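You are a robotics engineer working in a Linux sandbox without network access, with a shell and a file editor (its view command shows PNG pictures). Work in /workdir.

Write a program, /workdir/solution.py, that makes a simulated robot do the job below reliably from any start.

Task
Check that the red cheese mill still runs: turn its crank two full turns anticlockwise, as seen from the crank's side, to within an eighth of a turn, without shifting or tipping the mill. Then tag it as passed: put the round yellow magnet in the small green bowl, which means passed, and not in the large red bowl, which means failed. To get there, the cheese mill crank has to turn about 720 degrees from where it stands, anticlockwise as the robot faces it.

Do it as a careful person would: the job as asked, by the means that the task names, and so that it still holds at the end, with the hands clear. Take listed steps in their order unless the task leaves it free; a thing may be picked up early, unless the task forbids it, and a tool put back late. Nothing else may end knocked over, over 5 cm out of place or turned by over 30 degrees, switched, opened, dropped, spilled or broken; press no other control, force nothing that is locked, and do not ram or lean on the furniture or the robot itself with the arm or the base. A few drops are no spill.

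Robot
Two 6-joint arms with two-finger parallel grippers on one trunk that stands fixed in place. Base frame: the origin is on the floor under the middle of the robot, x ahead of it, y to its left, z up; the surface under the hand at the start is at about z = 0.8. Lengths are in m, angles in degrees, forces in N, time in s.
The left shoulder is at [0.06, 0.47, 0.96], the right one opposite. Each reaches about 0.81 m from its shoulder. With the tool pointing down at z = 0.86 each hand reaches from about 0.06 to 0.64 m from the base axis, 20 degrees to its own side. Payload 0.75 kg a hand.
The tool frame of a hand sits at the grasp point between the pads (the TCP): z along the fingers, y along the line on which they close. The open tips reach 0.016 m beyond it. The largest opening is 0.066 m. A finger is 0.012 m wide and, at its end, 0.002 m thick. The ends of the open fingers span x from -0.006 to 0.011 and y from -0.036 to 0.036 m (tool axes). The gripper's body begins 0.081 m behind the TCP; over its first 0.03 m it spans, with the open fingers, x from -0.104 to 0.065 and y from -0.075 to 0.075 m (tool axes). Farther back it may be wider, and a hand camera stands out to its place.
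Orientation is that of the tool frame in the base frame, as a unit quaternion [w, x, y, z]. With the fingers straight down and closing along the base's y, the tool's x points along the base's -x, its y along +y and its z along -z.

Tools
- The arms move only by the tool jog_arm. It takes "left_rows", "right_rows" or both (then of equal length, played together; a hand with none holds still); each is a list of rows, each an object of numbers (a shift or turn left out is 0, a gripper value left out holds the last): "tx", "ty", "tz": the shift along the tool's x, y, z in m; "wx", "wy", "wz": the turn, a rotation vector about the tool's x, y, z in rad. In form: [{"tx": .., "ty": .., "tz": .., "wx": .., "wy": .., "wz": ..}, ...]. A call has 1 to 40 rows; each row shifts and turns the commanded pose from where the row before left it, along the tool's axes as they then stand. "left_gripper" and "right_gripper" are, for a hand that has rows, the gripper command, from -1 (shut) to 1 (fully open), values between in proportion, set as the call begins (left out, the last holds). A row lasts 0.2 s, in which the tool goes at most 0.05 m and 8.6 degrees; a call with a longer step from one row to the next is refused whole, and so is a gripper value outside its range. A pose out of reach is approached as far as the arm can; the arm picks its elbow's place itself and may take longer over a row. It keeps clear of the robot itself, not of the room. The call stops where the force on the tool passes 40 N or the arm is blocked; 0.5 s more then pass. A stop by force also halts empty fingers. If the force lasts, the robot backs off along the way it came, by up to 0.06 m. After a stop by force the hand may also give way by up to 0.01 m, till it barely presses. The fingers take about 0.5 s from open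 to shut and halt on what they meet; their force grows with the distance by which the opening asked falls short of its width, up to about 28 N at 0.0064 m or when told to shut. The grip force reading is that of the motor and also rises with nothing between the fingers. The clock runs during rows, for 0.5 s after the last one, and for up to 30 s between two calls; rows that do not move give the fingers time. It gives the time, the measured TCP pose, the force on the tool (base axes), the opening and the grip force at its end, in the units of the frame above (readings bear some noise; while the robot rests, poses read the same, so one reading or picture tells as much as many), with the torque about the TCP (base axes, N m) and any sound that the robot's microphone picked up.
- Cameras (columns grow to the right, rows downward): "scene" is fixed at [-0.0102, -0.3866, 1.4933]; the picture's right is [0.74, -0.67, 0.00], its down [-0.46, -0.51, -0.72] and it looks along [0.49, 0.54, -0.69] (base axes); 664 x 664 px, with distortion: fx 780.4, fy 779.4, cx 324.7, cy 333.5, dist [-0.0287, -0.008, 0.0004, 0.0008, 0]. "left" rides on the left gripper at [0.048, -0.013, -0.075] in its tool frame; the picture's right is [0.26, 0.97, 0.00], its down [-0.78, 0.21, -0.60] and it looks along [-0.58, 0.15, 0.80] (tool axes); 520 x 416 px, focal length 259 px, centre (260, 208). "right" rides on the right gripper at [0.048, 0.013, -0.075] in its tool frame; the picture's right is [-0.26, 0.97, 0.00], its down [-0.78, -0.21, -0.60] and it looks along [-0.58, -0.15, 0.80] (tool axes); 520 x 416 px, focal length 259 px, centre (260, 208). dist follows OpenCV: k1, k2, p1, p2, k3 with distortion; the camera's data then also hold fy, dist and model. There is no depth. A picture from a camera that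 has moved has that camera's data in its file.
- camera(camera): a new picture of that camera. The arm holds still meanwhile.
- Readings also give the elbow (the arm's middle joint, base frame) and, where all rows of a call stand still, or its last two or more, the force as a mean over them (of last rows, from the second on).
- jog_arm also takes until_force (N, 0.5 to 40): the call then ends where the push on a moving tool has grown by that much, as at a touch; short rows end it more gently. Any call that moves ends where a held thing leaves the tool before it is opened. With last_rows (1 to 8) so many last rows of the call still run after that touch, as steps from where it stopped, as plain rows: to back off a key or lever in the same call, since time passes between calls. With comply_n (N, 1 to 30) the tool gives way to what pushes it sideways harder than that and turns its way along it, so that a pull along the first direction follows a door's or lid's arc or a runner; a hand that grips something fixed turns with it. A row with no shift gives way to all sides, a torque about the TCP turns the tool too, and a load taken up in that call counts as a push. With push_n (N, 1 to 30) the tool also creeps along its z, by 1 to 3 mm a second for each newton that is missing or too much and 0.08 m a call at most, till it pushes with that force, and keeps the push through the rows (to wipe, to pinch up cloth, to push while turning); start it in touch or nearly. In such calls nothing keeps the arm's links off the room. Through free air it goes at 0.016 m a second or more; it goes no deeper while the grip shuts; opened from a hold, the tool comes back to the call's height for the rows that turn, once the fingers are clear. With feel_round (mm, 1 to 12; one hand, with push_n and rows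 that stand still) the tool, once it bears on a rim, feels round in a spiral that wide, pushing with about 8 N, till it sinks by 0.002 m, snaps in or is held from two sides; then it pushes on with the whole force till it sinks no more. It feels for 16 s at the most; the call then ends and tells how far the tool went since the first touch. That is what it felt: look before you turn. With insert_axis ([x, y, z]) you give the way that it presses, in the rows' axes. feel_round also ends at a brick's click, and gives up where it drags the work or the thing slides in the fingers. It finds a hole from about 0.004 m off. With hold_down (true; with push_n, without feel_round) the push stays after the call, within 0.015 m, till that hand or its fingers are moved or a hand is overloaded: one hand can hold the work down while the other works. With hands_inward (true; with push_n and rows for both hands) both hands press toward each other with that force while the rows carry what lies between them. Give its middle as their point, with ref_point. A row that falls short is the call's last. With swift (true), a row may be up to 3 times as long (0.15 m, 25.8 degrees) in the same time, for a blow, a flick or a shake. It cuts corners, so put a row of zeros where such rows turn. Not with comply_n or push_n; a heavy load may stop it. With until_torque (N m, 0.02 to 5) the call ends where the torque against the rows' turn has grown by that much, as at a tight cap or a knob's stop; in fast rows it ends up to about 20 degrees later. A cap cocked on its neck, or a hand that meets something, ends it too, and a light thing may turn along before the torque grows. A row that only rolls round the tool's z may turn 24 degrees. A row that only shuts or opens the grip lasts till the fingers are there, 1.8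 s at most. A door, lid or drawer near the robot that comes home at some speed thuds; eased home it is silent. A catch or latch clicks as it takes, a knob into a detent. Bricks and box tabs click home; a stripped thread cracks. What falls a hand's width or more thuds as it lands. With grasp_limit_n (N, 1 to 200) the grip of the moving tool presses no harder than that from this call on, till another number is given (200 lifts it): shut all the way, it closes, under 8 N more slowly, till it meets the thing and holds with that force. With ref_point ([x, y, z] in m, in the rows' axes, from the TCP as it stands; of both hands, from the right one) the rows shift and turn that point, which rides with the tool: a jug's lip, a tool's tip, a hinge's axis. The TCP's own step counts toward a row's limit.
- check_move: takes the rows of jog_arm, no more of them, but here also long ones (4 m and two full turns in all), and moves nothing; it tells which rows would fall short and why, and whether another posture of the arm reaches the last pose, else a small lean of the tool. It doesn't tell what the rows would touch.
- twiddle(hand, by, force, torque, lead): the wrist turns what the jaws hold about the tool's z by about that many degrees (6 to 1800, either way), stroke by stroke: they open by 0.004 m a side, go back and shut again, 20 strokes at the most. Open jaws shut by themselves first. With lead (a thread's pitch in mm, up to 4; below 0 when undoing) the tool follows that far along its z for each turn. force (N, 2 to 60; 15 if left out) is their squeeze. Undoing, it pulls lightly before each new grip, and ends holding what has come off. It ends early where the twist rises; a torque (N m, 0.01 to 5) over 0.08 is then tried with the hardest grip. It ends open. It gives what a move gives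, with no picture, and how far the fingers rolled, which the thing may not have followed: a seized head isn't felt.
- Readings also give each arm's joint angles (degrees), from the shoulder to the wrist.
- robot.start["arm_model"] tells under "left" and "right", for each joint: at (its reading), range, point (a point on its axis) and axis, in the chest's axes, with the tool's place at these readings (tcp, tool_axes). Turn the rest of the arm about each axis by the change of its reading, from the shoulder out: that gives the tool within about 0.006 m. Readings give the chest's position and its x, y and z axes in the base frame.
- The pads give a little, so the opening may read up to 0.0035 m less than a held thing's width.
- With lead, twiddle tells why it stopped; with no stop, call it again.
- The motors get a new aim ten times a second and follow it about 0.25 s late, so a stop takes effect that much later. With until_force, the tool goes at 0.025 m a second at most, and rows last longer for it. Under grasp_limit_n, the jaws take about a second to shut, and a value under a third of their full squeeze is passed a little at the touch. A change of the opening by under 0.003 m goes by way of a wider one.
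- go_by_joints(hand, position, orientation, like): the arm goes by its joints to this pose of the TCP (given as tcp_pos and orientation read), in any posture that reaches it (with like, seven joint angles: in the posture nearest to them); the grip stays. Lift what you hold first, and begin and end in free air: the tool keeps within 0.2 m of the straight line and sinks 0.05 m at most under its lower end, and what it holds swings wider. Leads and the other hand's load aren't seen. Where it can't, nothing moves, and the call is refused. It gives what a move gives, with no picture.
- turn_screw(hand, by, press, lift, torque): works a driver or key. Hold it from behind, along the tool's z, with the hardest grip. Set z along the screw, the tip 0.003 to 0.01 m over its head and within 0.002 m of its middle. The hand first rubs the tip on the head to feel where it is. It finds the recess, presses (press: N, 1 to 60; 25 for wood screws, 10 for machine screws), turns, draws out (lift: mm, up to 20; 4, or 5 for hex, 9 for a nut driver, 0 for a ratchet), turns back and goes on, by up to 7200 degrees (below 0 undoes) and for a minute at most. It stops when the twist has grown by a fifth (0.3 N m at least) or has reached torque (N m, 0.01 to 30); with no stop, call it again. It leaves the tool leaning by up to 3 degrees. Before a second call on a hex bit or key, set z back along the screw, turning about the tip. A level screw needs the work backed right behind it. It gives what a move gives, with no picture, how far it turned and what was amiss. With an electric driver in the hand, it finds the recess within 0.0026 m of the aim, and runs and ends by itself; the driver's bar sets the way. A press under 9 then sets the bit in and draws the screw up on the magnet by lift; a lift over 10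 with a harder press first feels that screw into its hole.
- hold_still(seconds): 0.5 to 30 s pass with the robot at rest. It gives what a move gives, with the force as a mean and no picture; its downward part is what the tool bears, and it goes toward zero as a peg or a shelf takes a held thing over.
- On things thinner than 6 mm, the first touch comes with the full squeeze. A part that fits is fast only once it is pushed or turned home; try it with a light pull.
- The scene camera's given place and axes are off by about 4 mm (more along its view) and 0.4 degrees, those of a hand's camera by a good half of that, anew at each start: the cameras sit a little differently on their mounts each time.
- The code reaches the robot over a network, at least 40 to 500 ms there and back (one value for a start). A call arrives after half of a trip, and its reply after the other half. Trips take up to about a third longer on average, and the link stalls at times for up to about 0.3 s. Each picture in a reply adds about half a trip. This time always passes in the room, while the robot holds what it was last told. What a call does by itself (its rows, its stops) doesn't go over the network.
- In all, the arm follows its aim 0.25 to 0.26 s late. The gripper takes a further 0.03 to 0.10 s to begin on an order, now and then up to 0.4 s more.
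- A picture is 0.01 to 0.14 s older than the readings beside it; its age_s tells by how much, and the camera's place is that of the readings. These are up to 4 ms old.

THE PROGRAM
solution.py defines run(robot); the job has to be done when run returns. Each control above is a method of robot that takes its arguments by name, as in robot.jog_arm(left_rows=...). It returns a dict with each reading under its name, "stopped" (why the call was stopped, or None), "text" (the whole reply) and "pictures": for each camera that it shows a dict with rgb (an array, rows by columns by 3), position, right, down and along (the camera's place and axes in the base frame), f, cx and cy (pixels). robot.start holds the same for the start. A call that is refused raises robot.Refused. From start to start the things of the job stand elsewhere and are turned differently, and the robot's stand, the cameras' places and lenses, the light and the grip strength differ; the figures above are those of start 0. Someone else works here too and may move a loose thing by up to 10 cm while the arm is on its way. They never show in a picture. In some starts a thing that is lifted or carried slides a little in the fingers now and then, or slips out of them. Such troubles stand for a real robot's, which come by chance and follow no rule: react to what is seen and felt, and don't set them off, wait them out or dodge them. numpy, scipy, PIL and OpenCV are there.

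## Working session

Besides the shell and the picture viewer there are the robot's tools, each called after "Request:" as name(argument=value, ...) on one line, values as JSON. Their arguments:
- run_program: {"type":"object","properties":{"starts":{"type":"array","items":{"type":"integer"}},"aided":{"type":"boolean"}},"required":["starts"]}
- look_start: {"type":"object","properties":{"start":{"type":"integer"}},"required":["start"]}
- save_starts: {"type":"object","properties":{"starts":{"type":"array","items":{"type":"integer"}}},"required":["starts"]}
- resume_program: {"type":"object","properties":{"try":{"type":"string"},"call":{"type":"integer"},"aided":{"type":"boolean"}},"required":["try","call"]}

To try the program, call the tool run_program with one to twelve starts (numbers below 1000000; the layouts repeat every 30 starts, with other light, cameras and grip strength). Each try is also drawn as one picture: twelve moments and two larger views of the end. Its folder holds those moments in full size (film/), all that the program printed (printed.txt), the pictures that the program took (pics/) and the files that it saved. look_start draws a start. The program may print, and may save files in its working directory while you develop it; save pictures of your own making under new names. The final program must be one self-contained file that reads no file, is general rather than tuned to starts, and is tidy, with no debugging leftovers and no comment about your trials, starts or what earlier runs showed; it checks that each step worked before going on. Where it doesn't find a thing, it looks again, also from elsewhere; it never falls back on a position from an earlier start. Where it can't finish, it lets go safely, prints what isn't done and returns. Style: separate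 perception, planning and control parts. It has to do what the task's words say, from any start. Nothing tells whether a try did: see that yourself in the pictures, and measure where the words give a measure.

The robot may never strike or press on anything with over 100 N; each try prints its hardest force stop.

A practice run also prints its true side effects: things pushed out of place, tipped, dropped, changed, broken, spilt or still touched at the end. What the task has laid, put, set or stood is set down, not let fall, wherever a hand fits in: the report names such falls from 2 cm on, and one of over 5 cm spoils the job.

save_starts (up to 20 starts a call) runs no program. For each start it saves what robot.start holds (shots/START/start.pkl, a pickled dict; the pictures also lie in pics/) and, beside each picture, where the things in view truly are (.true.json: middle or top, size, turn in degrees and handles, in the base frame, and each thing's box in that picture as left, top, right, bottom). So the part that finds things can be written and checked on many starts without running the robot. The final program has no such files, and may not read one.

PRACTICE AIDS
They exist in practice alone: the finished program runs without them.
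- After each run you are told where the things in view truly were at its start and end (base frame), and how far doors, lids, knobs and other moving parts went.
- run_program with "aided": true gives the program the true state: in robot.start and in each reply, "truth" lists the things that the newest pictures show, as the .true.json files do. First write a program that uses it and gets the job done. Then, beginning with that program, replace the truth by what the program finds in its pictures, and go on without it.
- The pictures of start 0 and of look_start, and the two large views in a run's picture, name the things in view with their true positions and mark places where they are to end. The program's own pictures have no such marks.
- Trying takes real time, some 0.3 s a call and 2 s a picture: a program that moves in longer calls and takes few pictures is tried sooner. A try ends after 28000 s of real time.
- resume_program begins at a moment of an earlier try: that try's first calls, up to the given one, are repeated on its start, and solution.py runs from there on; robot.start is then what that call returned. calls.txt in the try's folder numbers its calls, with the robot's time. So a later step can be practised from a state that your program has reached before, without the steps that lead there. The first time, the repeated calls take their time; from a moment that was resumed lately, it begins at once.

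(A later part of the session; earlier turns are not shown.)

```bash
        for arm in self.arms:
            reaches = [self.planner(arm).best_reach(self.layout[Magnet].p, pick_offset, Magnet, 0.09),
                       self.planner(arm).best_reach(self.layout[GreenBowl].p, lambda lean: place_offset(lean, held),
                                                    GreenBowl, 0.11)]
            if None not in reaches:
                merits[arm] = min(reach.merit for reach in reaches)
        if not merits:
            raise Failed("neither arm reaches both the magnet and the green bowl")
        self.use(max(merits, key=merits.get))

    @staticmethod
    def magnet_in_hand(R, offset):
        return (Magnet.PARTS[0][1] - offset) @ R

    def close_in(self, kind, offset_for, stages):
        """Come at a thing by stages of (standoff, tolerance), looking at each; start anew if it moves."""
        reach, stage, tries, first = None, 0, 0, stages[0][0]
        for _ in range(16):
            spot = self.layout[kind].p
            if reach is None or self.planner().room_for(reach, spot, kind, first, 0.003) < 0.003:
                reach, stage = self.planner().best_reach(spot, offset_for, kind, first), 0
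                if reach is None:
                    raise Failed(f"the hand cannot get at the {kind.NAME}")
            standoff, tolerance = stages[stage]
            if stage == 0:
                self.travel(*reach.pose(spot, standoff))
            else:
                self.move(*reach.pose(spot, standoff), 0.006)
            if kind not in self.look(self.arm.side, kind):
                self.search({kind})
                reach = None
                continue
            miss = np.linalg.norm(reach.pose(self.layout[kind].p, standoff)[0] - self.arm.pose()[0])
            tries += 1
            if miss > 0.025 and stage > 0:
                reach = None
            elif miss < tolerance * (1 if tries < 3 else 1.6):
                stage, tries = stage + 1, 0
                if stage == len(stages):
                    return reach
        raise Failed(f"the hand does not line up with the {kind.NAME}")

    def pick(self):
        self.arm.grip(PICK_OPENING)
        reach = self.close_in(Magnet, pick_offset, self.PICK_STAGES)
        self.arm.grip(0.0)
        if not self.grips_magnet():
            self.arm.grip(PICK_OPENING)
            raise Failed("the fingers missed the magnet")
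        p, R = self.arm.pose()
        self.held = self.magnet_in_hand(reach.R, reach.offset)
        self.move(p + 0.02 * UP, R, 0.006)

    def place(self):
        reach = self.close_in(GreenBowl, lambda lean: place_offset(lean, self.held), self.PLACE_STAGES)
        bowl = self.layout[GreenBowl].p
        self.move(*reach.pose(bowl), 0.005)
        self.release()
        self.move(*reach.pose(bowl, self.PLACE_STAGES[0][0]), 0.008)
        self.look(self.arm.side, GreenBowl)

    def release(self):
        self.held = None
        self.arm.grip(RELEASE_OPENING)

    def put_back(self):
        """Set a held magnet down on the counter where it lay."""
        spot = np.append(self.layout[Magnet].p[:2], self.layout.counter_z())
        reach = self.planner().best_reach(spot, pick_offset, Magnet, 0.05)
        if reach is None:
            raise Failed("there is no room to put the magnet back")
        self.travel(*reach.pose(spot, 0.05))
        self.move(*reach.pose(spot), 0.005)
        self.release()

    def withdraw(self):
        if self.held is not None:
            self.put_back()
        self.travel(*self.arm.rest)
        self.arm.grip(FULL_OPENING)

    def attempt(self):
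        self.search({Magnet, GreenBowl} | ({RedBowl} - set(self.layout.things)))
        if not self.layout.tagged:
            self.choose_arm()
            self.pick()
            self.place()

    def run(self):
        trouble = "the magnet does not show in the green bowl"
        for _ in range(self.ATTEMPTS):
            for step in (self.attempt, self.withdraw):
                try:
                    step()
                except Failed as failure:
                    trouble = failure
            if self.layout.tagged:
                return
        raise Failed(trouble)


E
cat > src/95_main.py <<'E'
def run(robot):
    left, right = Arm(robot, "left"), Arm(robot, "right")
    crank = CrankJob(left)
    try:
        for arm in (right, left):
            arm.move(*arm.rest)
        crank.run()
    except Failed as failure:
        print(f"Not done: the crank has turned {crank.turned():.0f} of {WANTED_TURN:.0f} degrees "
              f"and the mill is not tagged ({failure}).")
        return
    try:
        TagJob(robot, [right, left], crank.mill).run()
    except Failed as failure:
        print(f"Not done: the crank is turned, but the magnet is not in the green bowl ({failure}).")
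        return
    print(f"Done: the crank has turned {crank.turned():.0f} degrees and the magnet lies in the green bowl.")
E
python3 - <<'E'
s=open('/workdir/src/70_arm.py').read()
s=s.replace('''        self.reply = robot.start
''','''        self.rest = (np.array([0.2, 0.3 if side == "left" else -0.33, 1.1]), leaning(0, 0))
        self.reply = robot.start
''')
s=s.replace('''        """Play commanded joint angles as rows. False if the call was stopped."""''','''        """Play commanded joint angles as rows."""''')
s=s.replace('''        self.reply = self.robot.jog_arm(**{f"{self.side}_rows": rows}, **options)
        if self.reply["stopped"]:
            self.reset_command()
            return False
''','''        self.call(self.robot.jog_arm, **{f"{self.side}_rows": rows}, **options)
''').replace('''-DEAD_BAND, DEAD_BAND)
        return True
''','''-DEAD_BAND, DEAD_BAND)
''')
s=s.replace('''    def jog(self''','''    def call(self, control, **arguments):
        """After a stop the robot commands the pose that it has got to."""
        try:
            self.reply = control(**arguments)
        except self.robot.Refused as refusal:
            raise Failed(f"a move of the {self.side} arm was refused: {refusal}") from refusal
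        if self.reply["stopped"]:
            self.reset_command()
            raise Failed(f"the {self.side} arm was stopped: {self.reply['stopped']}")

    def jog(self''')
s=s[:s.index("    def follow(self")]+'''    def follow(self, path, step=0.021):
        """Go through a list of joint angles, the tool going at most step in a row."""
        here = self.joints()
        slack, sag = self.slack, self.command - here - self.slack
        commands = []
        for q in self.subdivide(here, path, step, 6.0):
            slack = np.clip(slack + 25 * DEAD_BAND * (q - here), -DEAD_BAND, DEAD_BAND)
            commands.append(q + sag + slack)
            here = q
        commands = self.subdivide(self.command, commands, 0.04, 7.5)
        for first in range(0, len(commands), MOST_ROWS):
            self.jog(commands[first:first + MOST_ROWS])

    def line_to(self, p, R):
        path = self.kinematics.line(self.joints(), p, R)
        if path is None:
            raise Failed(f"the {self.side} arm cannot go straight to {np.round(p, 2)}")
        return path

    def move(self, p, R, step=0.021):
        self.follow(self.line_to(p, R), step)

    def change_posture(self, p, R, flipped):
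        """Go to a pose by the joints, as is needed to flip the wrist."""
        q = self.kinematics.inverse(p, R, flipped)
        x, y, z, w = Rotation.from_matrix(R).as_quat().tolist()
        self.call(self.robot.go_by_joints, hand=self.side, position=p.tolist(), orientation=[w, x, y, z],
                  like=np.insert(q, 2, 0.0).tolist())
        self.reset_command()
        if np.abs(self.command - q).max() > 15:
            raise Failed(f"the {self.side} arm did not change its posture")
        self.command = q

    def grip(self, opening):
        order = float(np.clip(2 * opening / FULL_OPENING - 1, -1, 1))
        self.jog([self.command] * 3, **{f"{self.side}_gripper": order})


'''
open('/workdir/src/70_arm.py','w').write(s)
s=open('/workdir/dev.py').read()
old=s[s.index("def _track"):s.index("_run = run")]
new='''def _track(job, ok, expected, within):
    c, m = _truth('crank'), _truth('rotary')
    if job.mill is None: return note('track failed')
    P = job.planner(); w = P.wrist - P.wrist_on_shaft()
    note(f"#{_ST['n']} t={_ST['clock']:.0f} {'' if ok else 'LOST '}exp {expected:.0f} seen {job.mill.angle:.1f}", f"true {c['now']}" if c else '', 'knob', np.round(P.knob_in_hand() * 1000), 'wrist', np.round(job.mill.R.T @ w * 1000),
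         'roll', round(job.arm.joints()[5]), (m['centre'][:2], m['yaw'], m['tilt']) if m else '')
_after(CrankJob, 'track', _track)
def _look(job, seen, camera, aim=None):
    s = f"#{_ST['n']} t={_ST['clock']:.0f} {camera} " + ','.join(sorted(k.__name__ for k in seen)) + f" off {np.round(job.layout.offset*1000)} w {job.arm.opening()}"
    for k, n in ((Magnet, 'magnet'), (GreenBowl, 'ramekin'), (RedBowl, 'mixing')):
        t = _truth(n)
        if k in job.layout.things:
            p = job.layout[k].p - job.layout.offset
            s += f" {k.__name__[0]} {np.round(p[:2], 3)}" + (f" err {np.round((p[:2] - t['centre'][:2]) * 1000)}" if t else '')
    r = _ST.get('reach')
    if aim in seen and r is not None:
        d = r.pose(job.layout[aim].p)[0] - job.arm.pose()[0]
        s += f" | to go tool {np.round(r.R.T @ d * 1000)} dz {d[2]*1000:.0f} F {job.arm.reading('wrist_force')}"
    note(s, 'TAGGED' if job.layout.tagged else '')
_after(TagJob, 'look', _look)
def _reach(pl, r, spot, offset_for, into=None, standoff=0.0):
    _ST['reach'] = r
    if r is None: return note('  no reach', into and into.__name__)
    az = np.degrees(np.arctan2(-r.R[0, 1], r.R[1, 1])); lean = np.degrees(np.arcsin(-r.R[2, 0]))
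    note('  reach', 'L' if pl.kinematics.shoulder[1] > 0 else 'R', into and into.__name__, f"az {az:.0f} lean {-lean:.0f} merit {r.merit*1000:.0f} room {pl.room_for(r, spot, into, standoff)*1000:.0f} cost {offset_for(-lean)[1]*1000:.0f}")
_after(ReachPlanner, 'best_reach', _reach)
_after(Arm, 'grip', lambda a, o, opening: note(f"  #{_ST['n']} grip {opening} -> {a.opening()}", a.pose()[0], a.reading('wrist_force')))
def _init(self, *a): Exception.__init__(self, *a); note('  FAILED', *a)
Failed.__init__ = _init
if _SKIP_CRANK:
    def _nocrank(self):
        self.mill = self.first = Mill(np.array([0.56, 0.15, 0.8]), np.eye(3), 0.0)
        for cam in ('left', 'scene'):
            b = find_mill_body(View(self.arm.robot.start['pictures'][cam], cam))
            if b is not None: self.mill = self.first = Mill(b.p, b.R, 0.0)
    CrankJob.run = _nocrank
'''
s=s.replace(old,new)
open('/workdir/dev.py','w').write(s)
open('/workdir/build.sh','w').write('''#!/bin/bash
cd /workdir; cat src/*.py > clean.py
if [ "$1" = final ]; then cp clean.py solution.py; else (cat clean.py; [ "$1" = tag ] && echo "_SKIP_CRANK = True" || echo "_SKIP_CRANK = False"; cat dev.py) > solution.py; fi
python3 -c "import solution"
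''')
E
./build.sh tag; python3 t7.py | grep -v none; python3 t3.py 010_start3 010_start14
```

```text
BAD 5right mixing bowl [999. 999. 999.] [ 0.598 -0.331  0.805] 0.984375 0.7241379310344828
BAD 16scene mixing bowl [999. 999. 999.] [ 0.535 -0.451  0.8  ] 0.8130841121495327 0.71900826446281
BAD 18scene ramekin [-15.637 -10.079  -0.281] [ 0.477 -0.241  0.8  ] 0.9722222222222222 0.4666666666666667
BAD 20scene mixing bowl [999. 999. 999.] [ 0.593 -0.355  0.801] 0.8769230769230769 0.41007194244604317
BAD 20right mixing bowl [999. 999. 999.] [ 0.585 -0.334  0.798] 0.9848484848484849 0.7738095238095238
BAD 21right mixing bowl [32.397 15.856 23.131] [ 0.572 -0.219  0.823] 0.8941176470588236 0.7835051546391752
BAD 29right mixing bowl [44.842  7.863 15.093] [ 0.635 -0.433  0.815] 0.9347826086956522 0.42574257425742573
('fridge magnet', True, 'ok') 58 median [-0.998 -0.484  0.01   1.     1.   ] p90 [ 8.223 10.47   0.226] p10 [0.964 0.931]
('ramekin', True, 'ok') 56 median [-0.615 -0.849 -0.819  0.985  0.789] p90 [7.397 9.535 2.236] p10 [0.867 0.634]
('mixing bowl', True, 'miss') 9
('fridge magnet', False, 'ok') 65 median [0.062 1.405 0.182 1.    1.   ] p90 [17.524 14.291  7.288] p10 [1.    0.676]
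('ramekin', False, 'ok') 55 median [ 2.609  0.843 -3.438  0.966  0.845] p90 [18.46  10.613 14.283] p10 [0.921 0.462]
('mixing bowl', False, 'ok') 36 median [1.073 0.16  4.611 0.974 0.643] p90 [33.333 19.531 21.688] p10 [0.899 0.399]
('ramekin', True, 'miss') 1
('mixing bowl', True, 'ok') 43 median [-0.467  0.753  0.37   0.908  0.648] p90 [ 8.018 11.267  5.113] p10 [0.827 0.367]
('ramekin', False, 'miss') 27
('fridge magnet', False, 'miss') 3
('mixing bowl', False, 'miss') 5multiprocessing.pool.RemoteTraceback: 
"""
Traceback (most recent call last):
  File "/workdir/t3.py", line 10, in f
    m=mm;A=np.arange(-60,60,2.)+m.angle;S=np.array([crank_score(v,b,a) for a in A])
                                                    ~~~~~~~~~~~^^^^^^^
  File "/workdir/clean.py", line 416, in crank_score
    knob = Silhouette(view, mill.knob_points(angle))
                            ^^^^^^^^^^^^^^^^
AttributeError: 'MillBody' object has no attribute 'knob_points'
"""

The above exception was the direct cause of the following exception:

Traceback (most recent call last):
  File "/workdir/t3.py", line 13, in <module>
    R=sum(Pool(6).map(f,sys.argv[1:]),[])
          ~~~~~~~~~~~^^^^^^^^^^^^^^^^
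AttributeError: 'MillBody' object has no attribute 'knob_points'
```

```bash
cd /workdir; ls; cat build.sh; wc -l src/*; cat src/10_head.py src/20_things.py src/30_view.py
```

```text
build.sh
calib.py
calib2.py
calib3.py
clean.py
dbg.py
dev.py
exp.py
kin0.py
lay.py
lib0.py
lp.py
m0.png
m1.png
m2.png
mont.py
per0.py
pics
runs
shots
solution.py
src
start0
summ.py
t.py
t2.py
t3.py
t4.py
t5.py
t6.py
t7.py
tagdata.pkl
v.png
#!/bin/bash
cd /workdir; cat src/*.py > clean.py
if [ "$1" = final ]; then cp clean.py solution.py; else (cat clean.py; [ "$1" = tag ] && echo "_SKIP_CRANK = True" || echo "_SKIP_CRANK = False"; cat dev.py) > solution.py; fi
python3 -c "import solution"
   69 src/10_head.py
  103 src/20_things.py
  191 src/30_view.py
   75 src/40_find.py
  103 src/45_round.py
   87 src/50_kin.py
   96 src/55_crankplan.py
  151 src/60_reach.py
  118 src/70_arm.py
  118 src/80_crank.py
  186 src/85_tag.py
   17 src/95_main.py
 1314 total
"""Turn the cheese mill's crank twice, then put the yellow magnet in the green bowl.

The mill stands loose, so its knob is never clamped: one finger of the open hand pushes it round
while the hand rolls along with the crank. Hand cameras guide every contact, because the fingers
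lie up to a few centimetres from where the joint readings put them.

Units: metres and degrees. A pose is a position p and a rotation matrix R in the base frame.
"""
from dataclasses import dataclass, replace

import cv2
import numpy as np
from scipy.spatial.distance import cdist
from scipy.spatial.transform import Rotation

COUNTER_Z = 0.8
WANTED_TURN = 720.0
UP = np.array([0.0, 0.0, 1.0])


class Failed(Exception):
    """A step could not be done."""


# ======================================================================================
# Geometry
# ======================================================================================

def unit(v):
    return np.asarray(v, float) / np.linalg.norm(v)


def turn(axis, angle):
    return Rotation.from_rotvec(unit(axis) * np.radians(angle)).as_matrix()


def wrap(angle):
    return (angle + 180.0) % 360.0 - 180.0


def signed_angle(a, b, axis):
    """The angle about the unit axis that takes a toward b."""
    a, b = a - axis * (a @ axis), b - axis * (b @ axis)
    return np.degrees(np.arctan2(np.cross(a, b) @ axis, a @ b))


def angle_between(R1, R2):
    return np.degrees(np.arccos(np.clip((np.trace(R1.T @ R2) - 1) / 2, -1, 1)))


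def frame(z, toward_x):
    """The rotation with this z axis whose x axis lies nearest to toward_x."""
    z = unit(z)
    y = unit(np.cross(z, toward_x))
    return np.column_stack([np.cross(y, z), y, z])


def ring(axis, centre, radius, count=36):
    """Points of a circle about the x, y or z axis (0, 1 or 2)."""
    angle = np.linspace(0, 2 * np.pi, count, endpoint=False)
    flat = radius * np.column_stack([np.zeros(count), np.cos(angle), np.sin(angle)])
    return np.roll(flat, axis, axis=1) + centre


def lathe(axis, through, profile):
    """Points of a turned shape from its profile of (place along the axis, radius)."""
    return np.vstack([ring(axis, np.add(through, np.eye(3)[axis] * at), r) for at, r in profile])


# ======================================================================================
# Perception: the things, as convex parts of one colour each
# ======================================================================================

@dataclass(frozen=True)
class Part:
    """The convex hull of some points; one in front is covered by no other part."""
    colour: str
    points: np.ndarray
    in_front: bool = False


@dataclass(frozen=True)
class Thing:
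    """Something that stands on the counter; its own frame has its origin there, z up."""
    p: np.ndarray
    R: np.ndarray

    def place(self, points):
        return np.asarray(points) @ self.R.T + self.p

    def parts(self):
        return [Part(colour, self.place(points)) for colour, points in self.PARTS]

    def shifted(self, shift):
        return replace(self, p=self.p + shift)

    def moved(self, change, about):
        """Shifted by change[:3] and turned about a point by the rotation vector change[3:6]."""
        spin = Rotation.from_rotvec(change[3:6], degrees=True).as_matrix()
        return replace(self, p=about + spin @ (self.p - about) + change[:3], R=spin @ self.R)


class MillBody(Thing):
    """The mill without its crank, which lies on the -x side."""
    RADIUS = 0.0573
    SHAFT_Z = 0.148
    FOOT = np.array([0.0, -0.0305, 0.0])
    PARTS = [
        ("red", lathe(2, FOOT, [(0.0125, 0.0515), (0.053, 0.026)])),
        ("red", lathe(2, FOOT, [(0.048, 0.0275), (0.135, 0.0243)])),
        ("red", lathe(1, [0, 0, SHAFT_Z], [(-0.05, 0.041), (0.073, 0.041)])),
        ("red", np.vstack([ring(2, [x, y, z], 0.008, 8) for x in (-0.024, 0.024)
                           for y in (-0.0095, 0.0385) for z in (0.18, 0.245)])),
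        ("black", lathe(2, FOOT, [(0.001, RADIUS), (0.0165, RADIUS)])),
    ]


@dataclass(frozen=True)
class Mill(MillBody):
    """The mill with its crank, whose angle counts anticlockwise from hanging down."""
    angle: float

    CRANK_RADIUS = 0.06
    ROD_X = -0.056
    KNOB_X = -0.088
    KNOB = lathe(0, np.zeros(3), [(-0.021, 0.0073), (-0.018, 0.0103), (0.018, 0.0103), (0.02, 0.009)])

    def parts(self):
        return super().parts() + [Part("black", self.knob_points(self.angle), in_front=True)]

    def moved(self, change, about):
        return replace(super().moved(change, about), angle=self.angle + change[6])

    def axis(self):
        """The shaft's direction, out of the mill."""
        return -self.R[:, 0]

    def hub(self):
        """The middle of the circle that the knob runs on."""
        return self.place([self.KNOB_X, 0, self.SHAFT_Z])

    def radial(self, angle):
        return self.R @ [0, -np.sin(np.radians(angle)), -np.cos(np.radians(angle))]

    def knob(self, angle):
        return self.hub() + self.CRANK_RADIUS * self.radial(angle)

    def knob_points(self, angle):
        return self.knob(angle) + self.KNOB @ self.R.T

    def rod_points(self, angle):
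        """The stretch of the steel rod that lies before the red drum."""
        start = self.place([self.ROD_X, 0, self.SHAFT_Z])
        return start + np.outer(np.linspace(0.005, 0.035, 10), self.radial(angle))


class Magnet(Thing):
    NAME, COLOUR, RADIUS, HEIGHT = "magnet", "yellow", 0.015, 0.009
    PARTS = [(COLOUR, lathe(2, np.zeros(3), [(0.001, 0.0125), (0.004, 0.0147), (0.0075, 0.0148), (HEIGHT, 0.0134)]))]


class GreenBowl(Thing):
    """Known by its rim alone, as its glazed outside mirrors the counter."""
    NAME, COLOUR, RADIUS, HEIGHT = "green bowl", "green", 0.0445, 0.041
    PARTS = [(COLOUR, lathe(2, np.zeros(3), [(0.037, 0.0425), (HEIGHT, RADIUS)]))]


class RedBowl(Thing):
    NAME, COLOUR, RADIUS, HEIGHT = "red bowl", "red", 0.085, 0.071
    PARTS = [(COLOUR, lathe(2, np.zeros(3), [(0.002, 0.036), (0.02, 0.061), (0.066, 0.084), (HEIGHT, RADIUS)]))]


# ======================================================================================
# Perception: pictures and outline fitting
# ======================================================================================

def soft(x, low, high):
    return np.clip((x - low) / (high - low), 0, 1).astype(np.float32)


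def sample(image, uv):
    flat = uv.reshape(len(uv), -1, 2).astype(np.float32)
    return cv2.remap(image, flat, None, cv2.INTER_LINEAR).reshape(uv.shape[:-1])


class View:
    """One picture: its camera, and per colour how far each pixel is of it or clearly is not."""

    def __init__(self, picture, camera):
        self.on_hand = camera != "scene"
        self.origin = np.array(picture["position"], float)
        self.axes = np.array([picture["right"], picture["down"], picture["along"]], float)
        self.focal = np.array([picture["f"], picture.get("fy", picture["f"])])
        self.centre = np.array([picture["cx"], picture["cy"]])
        self.dist = np.array(picture.get("dist", np.zeros(5)), float)
        self.size = np.array(picture["rgb"].shape[1::-1])
        self.classify(picture["rgb"])

    def classify(self, rgb):
        """Black may be the robot in front of a thing, so it is outside of no colour."""
        rgb = cv2.GaussianBlur(rgb[..., :3].astype(np.float32), (0, 0), 0.8)
        r, g, b = cv2.split(rgb)
        self.brightness = rgb.max(axis=2) / np.float32(np.percentile(rgb.max(axis=2), 80))
        greenness = (2 * g - r - b) / (r + g + b + 20)
        greenness -= np.clip(np.median(greenness[self.brightness > 0.5]), -0.06, 0.06)
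        warmth = (r - g) / (r + g + 12)
        self.inside = {
            "red": soft(-greenness, 0.10, 0.20) * soft(self.brightness, 0.12, 0.25),
            "yellow": soft(greenness, 0.04, 0.13) * soft(warmth, -0.04, 0.01) * soft(self.brightness, 0.2, 0.35),
            "green": soft(greenness, 0.08, 0.18) * soft(-warmth, 0.0, 0.12),
        }
        lit = np.maximum.reduce([soft(self.brightness, 0.2, 0.36), self.inside["red"], self.inside["green"]])
        self.outside = {colour: lit * (1 - share) for colour, share in self.inside.items()}
        self.inside["black"] = 1 - lit

    def project(self, points):
        """Pixels and depths of points."""
        local = (np.asarray(points) - self.origin) @ self.axes.T
        depth = local[..., 2]
        xy = local[..., :2] / np.maximum(depth, 1e-3)[..., None]
        if self.dist.any():
            k1, k2, p1, p2, k3 = self.dist
            x, y = np.clip(xy[..., 0], -1, 1), np.clip(xy[..., 1], -1, 1)
            r2 = x * x + y * y
            gain = r2 * (k1 + r2 * (k2 + r2 * k3))
            xy = xy + np.stack([x * gain + 2 * p1 * x * y + p2 * (r2 + 2 * x * x),
                                y * gain + 2 * p2 * x * y + p1 * (r2 + 2 * y * y)], axis=-1)
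        return xy * self.focal + self.centre, depth

    def ray(self, uv):
        xy = (np.asarray(uv, float) - self.centre) / self.focal
        xy = xy / (1 + self.dist[0] * (xy @ xy))
        return unit(np.append(xy, 1.0) @ self.axes)

    def shows(self, uv, margin=0):
        return ((uv >= margin) & (uv <= self.size - 1 - margin)).all(axis=-1)

    def at(self, image, points):
        return sample(image, self.project(points)[0])

    def black_out(self, points):
        """Treat what lies in the outline of these points as a part of the robot."""
        outline = cv2.convexHull(self.project(points)[0].astype(np.int32))
        for image in [self.brightness, *self.inside.values(), *self.outside.values()]:
            cv2.fillConvexPoly(image, outline, 0.0)
        cv2.fillConvexPoly(self.inside["black"], outline, 1.0)


class Silhouette:
    """The outline of one convex part in a view, sampled every few pixels."""

    def __init__(self, view, points, spacing=3.0):
        uv, depth = view.project(points)
        ahead = np.flatnonzero(depth > 0.01)
        if len(ahead) < 4:
            ahead = np.arange(len(points))
            uv = uv + 1e5
        order = ahead[cv2.convexHull(uv[ahead].astype(np.float32), returnPoints=False).ravel()]
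        self.area = cv2.contourArea(uv[order].astype(np.float32))
        sides = np.roll(uv[order], -1, axis=0) - uv[order]
        lengths = np.linalg.norm(sides, axis=1) + 1e-9
        self.side_normals = np.column_stack([sides[:, 1], -sides[:, 0]]) / lengths[:, None]
        self.side_offsets = (uv[order] * self.side_normals).sum(axis=1)
        run = np.append(0, np.cumsum(np.minimum(lengths, 600)))
        at = np.arange(0, run[-1], spacing)
        side = np.searchsorted(run, at, side="right") - 1
        self.first, self.second = order[side], np.roll(order, -1)[side]
        self.share = ((at - run[side]) / np.diff(run)[side])[:, None]
        self.normals = self.side_normals[side]
        self.uv = view.project(self.on(points))[0]

    def on(self, points):
        """The sampled places on the same part in another pose."""
        return points[self.first] * (1 - self.share) + points[self.second] * self.share

    def beyond(self, uv):
        """How many pixels these places lie outside the outline."""
        return (uv @ self.side_normals.T - self.side_offsets).max(axis=1)


def find_edges(view, colour, uv, normals, reach):
    """Along each normal: the offset of the colour's edge, if one was found, if it may be hidden."""
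    band = 6
    steps = np.arange(-2 * reach - band, 2 * reach + band + 1) / 2
    line = uv[:, None] + steps[None, :, None] * normals[:, None]

    def either_side(image):
        total = np.cumsum(np.pad(sample(image, line), ((0, 0), (1, 0))), axis=1)
        means = (total[:, band:] - total[:, :-band]) / band
        return means[:, :-band - 1], means[:, band + 1:]

    if colour == "black":
        before, after = either_side(view.brightness)
        score = soft((after - before) / (after + before + 0.1), 0.05, 0.25) * soft(-before, -0.65, -0.45)
        score += 0.2 * (after - before)
    else:
        score = either_side(view.inside[colour])[0] * either_side(view.outside[colour])[1]
    offsets = steps[band:-band]
    best = np.argmax(score - 0.25 * np.abs(offsets) / reach, axis=1)
    found = score[np.arange(len(best)), best] > 0.4
    hidden = sample(view.inside["black"], uv + 3 * normals) > 0.5
    return offsets[best], found, hidden & ~found


def match_outline(view, parts, reach):
    """For each part: its silhouette and the samples that no other part covers, with their edges."""
    silhouettes = [Silhouette(view, part.points) for part in parts]
    matches = []
    for index, (part, own) in enumerate(zip(parts, silhouettes)):
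        free = view.shows(own.uv, 4)
        for other in silhouettes:
            if other is not own and not part.in_front:
                free &= other.beyond(own.uv) > 2
        free = np.flatnonzero(free)
        if len(free):
            edges = find_edges(view, part.colour, own.uv[free], own.normals[free], reach)
            matches.append((index, own, free) + edges)
    return matches


@dataclass(frozen=True)
class Fit:
    """A thing fitted to a view, with the counts of outline samples for and against it."""
    thing: Thing
    support: int
    against: int

    def agreement(self):
        return self.support / max(self.support + self.against, 1)


def judge(view, thing):
    support = against = 0
    for *_, found, hidden in match_outline(view, thing.parts(), 2):
        support += int(found.sum())
        against += int((~found & ~hidden).sum())
    return Fit(thing, support, against)


def fit_outline(view, guess, spread, reaches, about):
    """Move the guess till its outline lies on the picture's edges.

    spread is how far the guess may be off: in shift (3), in turn (3) and in crank angle.
    """
    spread = np.asarray(spread, float)
    loose = np.flatnonzero(spread)
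    nudges = np.diag(spread)[loose] * 0.01
    change = np.zeros(len(spread))
    for reach in reaches:
        parts = guess.moved(change, about).parts()
        nudged = [guess.moved(change + nudge, about).parts() for nudge in nudges]
        normal_matrix, gradient = np.eye(len(loose)), -change[loose] / spread[loose]
        for index, own, free, offsets, found, _ in match_outline(view, parts, reach):
            used, offsets = free[found], offsets[found]
            shifted = view.project([own.on(other[index].points)[used] for other in nudged])[0]
            slopes = ((shifted - own.uv[used]) * own.normals[used]).sum(axis=2).T / 0.01
            weights = min(0.2, 2.0 / reach ** 1.5) / (1 + (offsets / (0.5 * reach)) ** 2) ** 2
            normal_matrix += slopes.T @ (slopes * weights[:, None])
            gradient += slopes.T @ (weights * offsets)
        change[loose] += np.linalg.solve(normal_matrix, gradient) * spread[loose]
    return judge(view, guess.moved(change, about))
```

```bash
cd /workdir; cat src/40_find.py src/45_round.py src/50_kin.py
```

```text
# ======================================================================================
# Perception: finding the mill
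# ======================================================================================

WIDE_SEARCH = (40, 30, 22, 16, 12, 8, 6, 4, 3, 3)
FINE_SEARCH = (8, 6, 4, 3, 3)


def fit_mill(view, guess, shift, tilt, yaw, crank=0.0, reaches=WIDE_SEARCH):
    """A hand camera's own errors turn the whole scene about the wrist, which lies behind it."""
    about = view.origin - 0.1 * view.axes[2] if view.on_hand else guess.p
    tilt = tilt if view.on_hand else 0.4
    return fit_outline(view, guess, [shift] * 3 + [tilt, tilt, yaw, crank], reaches, about)


def mill_guesses(view, count=4):
    """The places on the counter at which the mill's middle lines best cover red."""
    core = np.array([[0, -0.03, z] for z in np.arange(0.025, 0.13, 0.015)]
                    + [[0, y, MillBody.SHAFT_Z] for y in np.arange(-0.035, 0.06, 0.015)]
                    + [[0, 0.015, z] for z in np.arange(0.18, 0.24, 0.015)])
    xs, ys = np.meshgrid(np.arange(0.3, 0.85, 0.01), np.arange(-0.5, 0.6, 0.01))
    places = np.column_stack([xs.ravel(), ys.ravel(), np.full(xs.size, COUNTER_Z)])
    evidence = cv2.GaussianBlur(view.inside["red"] - 0.5 * view.outside["red"], (0, 0), 3)
    scored = []
    for lift in (-0.02, 0.0, 0.02) if view.on_hand else (0.0,):
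        score = sample(evidence, view.project(places[:, None] + core + lift * UP)[0]).mean(axis=1)
        for _ in range(count):
            best = np.argmax(score)
            if score[best] > 0.2:
                scored.append((score[best], places[best] + lift * UP))
            score[np.linalg.norm(places - places[best], axis=1) < 0.05] = -1
    scored.sort(key=lambda pair: -pair[0])
    return [MillBody(place, turn(UP, yaw)) for _, place in scored[:2 * count] for yaw in (0, -25, 25)]


def mill_body_at(view, guess, shift=0.015, yaw=3.0):
    """The mill's body if it shows, upright, near the guess; else None."""
    fit = fit_mill(view, MillBody(guess.p, guess.R), shift, 3.0, yaw)
    upright = fit.thing.R[2, 2] > np.cos(np.radians(15))
    return fit.thing if upright and fit.support >= 80 and fit.agreement() >= 0.7 else None


def find_mill_body(view, guess=None):
    """The mill's body, tried at the guess first and then anywhere on the counter; or None."""
    body = None if guess is None else mill_body_at(view, guess)
    for other in mill_guesses(view) if body is None else []:
        body = body or mill_body_at(view, other, 0.03, 12.0)
    return body


def crank_score(view, mill, angle):
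    """How well the black knob and the steel rod show at this angle; about 1.5 at best."""
    knob = Silhouette(view, mill.knob_points(angle))
    if view.shows(knob.uv, 4).mean() < 0.6:
        return -1.0
    offsets, found, _ = find_edges(view, "black", knob.uv, knob.normals, 4)
    cap = mill.knob(angle) + ring(0, [-0.018, 0, 0], 0.005, 12) @ mill.R.T
    cap_is_light = soft(np.median(view.at(view.brightness, cap)), 0.35, 0.7)
    rod, across = mill.rod_points(angle), 0.008 * mill.radial(angle + 90)
    one_side, middle, other_side = (view.at(view.inside["red"], rod + side * across) for side in (-1, 0, 1))
    rod_shows = ((one_side + other_side) / 2 - middle).mean()
    return (found * (1 - np.abs(offsets) / 8)).mean() - cap_is_light + 0.5 * rod_shows


def find_mill(view, guess, expected, within):
    """The mill with its crank, whose angle is sought around the expected one; or None."""
    body = find_mill_body(view, guess)
    if body is None:
        return None
    mill = Mill(body.p, body.R, expected)
    angle = max(expected + np.arange(-within, within, 2.0), key=lambda a: crank_score(view, mill, a))
    mill = fit_mill(view, replace(mill, angle=angle), 0.005, 1.5, 1.5, 5.0, FINE_SEARCH).thing
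    return mill if crank_score(view, mill, mill.angle) > 0.6 else None


# ======================================================================================
# Perception: finding the magnet and the bowls
# ======================================================================================

def outline_of(view, thing):
    return Silhouette(view, thing.parts()[0].points)


def patches(view, colour):
    """The area and the middle of each patch of a colour."""
    mask = cv2.morphologyEx((view.inside[colour] > 0.6).astype(np.uint8), cv2.MORPH_OPEN, np.ones((3, 3)))
    _, _, stats, middles = cv2.connectedComponentsWithStats(mask)
    return zip(stats[1:, cv2.CC_STAT_AREA], middles[1:])


def patch_guesses(view, kind, count=4):
    """Places on the counter at which patches of the kind's colour have about its size."""
    scored = []
    for area, middle in patches(view, kind.COLOUR):
        ray = view.ray(middle)
        if ray[2] > -0.1:
            continue
        x, y, _ = view.origin + ray * (COUNTER_Z + 0.8 * kind.HEIGHT - view.origin[2]) / ray[2]
        guess = kind(np.array([x, y, COUNTER_Z]), np.eye(3))
        share = area / max(outline_of(view, guess).area, 1.0)
        if 0.15 < x < 0.9 and abs(y) < 0.75 and 0.15 < share < 3.0:
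            scored.append((abs(np.log(share)), guess))
    scored.sort(key=lambda pair: pair[0])
    return [guess for _, guess in scored[:count]]


def fit_round(view, guess):
    """The thing fitted from this guess and a score for it, which is 0 if it does not convince."""
    radius = np.sqrt(outline_of(view, guess).area / np.pi)
    reaches = [int(np.clip(share * radius, 2, 45)) for share in 0.7 * 0.68 ** np.arange(9)]
    spread = [0.03, 0.03, 0.015, 2.0, 2.0, 0] if view.on_hand else [0.04, 0.04, 0.004, 0, 0, 0]
    fit = fit_outline(view, guess, spread, reaches, guess.p)
    outline = outline_of(view, fit.thing).uv
    shown = fit.support / max(len(outline), 1)
    on_counter = abs(fit.thing.p[2] - COUNTER_Z) < (0.06 if view.on_hand else 0.025)
    if not (on_counter and shown >= 0.35 and fit.agreement() >= 0.65):
        return fit.thing, 0.0
    within = 0.4 * outline.mean(axis=0) + 0.6 * outline
    filled, empty = (sample(maps[guess.COLOUR], within).sum() for maps in (view.inside, view.outside))
    return fit.thing, shown * fit.agreement() * (filled > 2 * empty)


def find_round(view, kind, guess=None):
    """The magnet or a bowl, wherever it stands on the counter; or None."""
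    guesses = patch_guesses(view, kind)
    if guess is not None and view.shows(view.project(guess.p)[0], -100):
        guesses.append(kind(guess.p, np.eye(3)))
    thing, score = max((fit_round(view, start) for start in guesses), key=lambda pair: pair[1], default=(None, 0))
    return thing if score > 0 else None


def magnet_shows_in(view, bowl):
    """Whether a good part of the magnet shows through the bowl's opening."""
    opening, whole = outline_of(view, bowl), outline_of(view, Magnet(bowl.p, bowl.R)).area
    return any(0.3 < area / whole < 2.5 and opening.beyond(middle[None])[0] < -0.2 * np.sqrt(whole)
               for area, middle in patches(view, Magnet.COLOUR))


class Layout:
    """Where the things stand. All of them shift along with the error of the working hand."""

    HAND_ERROR = 0.04

    def __init__(self, mill):
        self.things = {MillBody: MillBody(np.append(mill.p[:2], COUNTER_Z), mill.R)}
        self.offset = np.zeros(3)
        self.tagged = False

    def __getitem__(self, kind):
        return self.things[kind]

    def counter_z(self):
        return COUNTER_Z + self.offset[2]

    def shift(self, shift):
        self.things = {kind: thing.shifted(shift) for kind, thing in self.things.items()}
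        self.offset = self.offset + shift

    def update(self, view, aim=None):
        """Take in a view and return the kinds seen in it. The kind aimed at is taken as it is seen."""
        found = {kind: find_round(view, kind, self.things.get(kind)) for kind in (Magnet, GreenBowl, RedBowl)}
        found[MillBody] = mill_body_at(view, self[MillBody]) if view.on_hand else find_mill_body(view, self[MillBody])
        found = {kind: thing for kind, thing in found.items() if thing is not None}
        if GreenBowl in found and magnet_shows_in(view, found[GreenBowl]):
            self.tagged = True
        if aim in found:
            shift = found[aim].p - self[aim].p
            self.shift(shift if np.linalg.norm(shift) < self.HAND_ERROR else shift * UP)
        for kind, thing in found.items():
            if not view.on_hand:
                self.things[kind] = thing.shifted(self.offset)
            elif kind is aim:
                self.things[kind] = thing
            elif kind not in self.things or np.linalg.norm((thing.p - self[kind].p)[:2]) > self.HAND_ERROR:
                self.things[kind] = replace(thing, p=np.append(thing.p[:2], self.counter_z()))
        return set(found)


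# ======================================================================================
# Planning: kinematics
# ======================================================================================

JOINTS = [0, 1, 3, 4, 5, 6]


class Kinematics:
    """One arm in the base frame. Joints: waist, shoulder, elbow, forearm roll, pitch, roll."""

    def __init__(self, start, side):
        model = start["arm_model"][side]
        chest, origin = np.array(start["chest axes"]).T, np.array(start["chest position"])
        self.limits = np.array(model["range"])[JOINTS]
        self.points = np.array(model["point"])[JOINTS] @ chest.T + origin
        self.axes = np.array([unit(chest @ model["axis"][j]) for j in JOINTS])
        self.tcp = chest @ model["tcp"] + origin
        self.tool = Rotation.from_matrix(chest @ np.array(model["tool_axes"]).T).as_matrix()
        self.points, self.axes, self.tcp, self.tool = self.chain(-np.array(model["at"])[JOINTS])
        self.shoulder, self.elbow, self.wrist = self.points[[1, 2, 4]]
        self.upper_arm = np.linalg.norm(self.elbow - self.shoulder)
        self.forearm = np.linalg.norm(self.wrist - self.elbow)
        self.wrist_in_tool = self.tool.T @ (self.wrist - self.tcp)

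    def chain(self, q):
        """The joints' points and axes and the tool's pose at the joint angles q."""
        R, shift = np.eye(3), np.zeros(3)
        steps = Rotation.from_rotvec(self.axes * np.radians(q)[:, None]).as_matrix()
        points, axes = [], []
        for point, axis, step in zip(self.points, self.axes, steps):
            points.append(R @ point + shift)
            axes.append(R @ axis)
            shift = shift + R @ (point - step @ point)
            R = R @ step
        return np.array(points), np.array(axes), R @ self.tcp + shift, R @ self.tool

    def forward(self, q):
        return self.chain(q)[2:]

    def wrist_of(self, p, R):
        return p + R @ self.wrist_in_tool

    def inverse(self, p, R, flipped):
        """Joint angles with the wrist pitched down or (flipped) up; None if it is too far."""
        reach = self.wrist_of(p, R) - self.shoulder
        cosine = (reach @ reach - self.upper_arm ** 2 - self.forearm ** 2) / (2 * self.upper_arm * self.forearm)
        if abs(cosine) > 1:
            return None
        a, upper, fore = self.axes, self.elbow - self.shoulder, self.wrist - self.elbow
        waist = signed_angle(np.cross(a[1], UP), reach, a[0])
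        elbow = np.degrees(np.arccos(cosine)) - signed_angle(upper, fore, a[2])
        shoulder = signed_angle(upper + turn(a[2], elbow) @ fore, turn(a[0], -waist) @ reach, a[1])
        rest = (turn(a[0], waist) @ turn(a[1], shoulder + elbow)).T @ R @ self.tool.T
        pitch = np.degrees(np.arccos(np.clip(a[5] @ rest @ a[5], -1, 1))) * (-1 if flipped else 1)
        twist = signed_angle(turn(a[4], pitch) @ a[5], rest @ a[5], a[3])
        roll = signed_angle(a[4], (turn(a[3], twist) @ turn(a[4], pitch)).T @ rest @ a[4], a[5])
        return np.array([waist, shoulder, elbow, twist, pitch, roll])

    def allows(self, q, margin=3.0):
        return q is not None and bool(((q > self.limits[:, 0] + margin) & (q < self.limits[:, 1] - margin)).all())

    def line(self, q, p, R):
        """The joint path that takes the tool straight from q to a pose; None if there is none.

        A joint that would pass its limit by a few degrees stays at the limit.
        """
        p0, R0 = self.forward(q)
        spin = Rotation.from_matrix(R0.T @ R).as_rotvec()
        count = int(max(np.linalg.norm(p - p0) / 0.02, angle_between(R0, R) / 5)) + 1
        path = [q]
        for share in np.arange(1, count + 1) / count:
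            R_now = R0 @ Rotation.from_rotvec(share * spin).as_matrix()
            q_now = self.inverse(p0 + share * (p - p0), R_now, q[4] < 0)
            if q_now is None:
                return None
            q_now = path[-1] + wrap(q_now - path[-1])
            if not self.allows(q_now, -8.0) or np.abs(q_now - path[-1]).max() > 45:
                return None
            path.append(np.clip(q_now, self.limits[:, 0] + 3, self.limits[:, 1] - 3))
        return path[1:]


def leaning(azimuth, lean):
    """A tool that leans from straight down toward a compass direction, fingers side by side."""
    return turn(UP, azimuth) @ turn([0, 1, 0], -lean) @ np.diag([-1.0, 1.0, -1.0])
```

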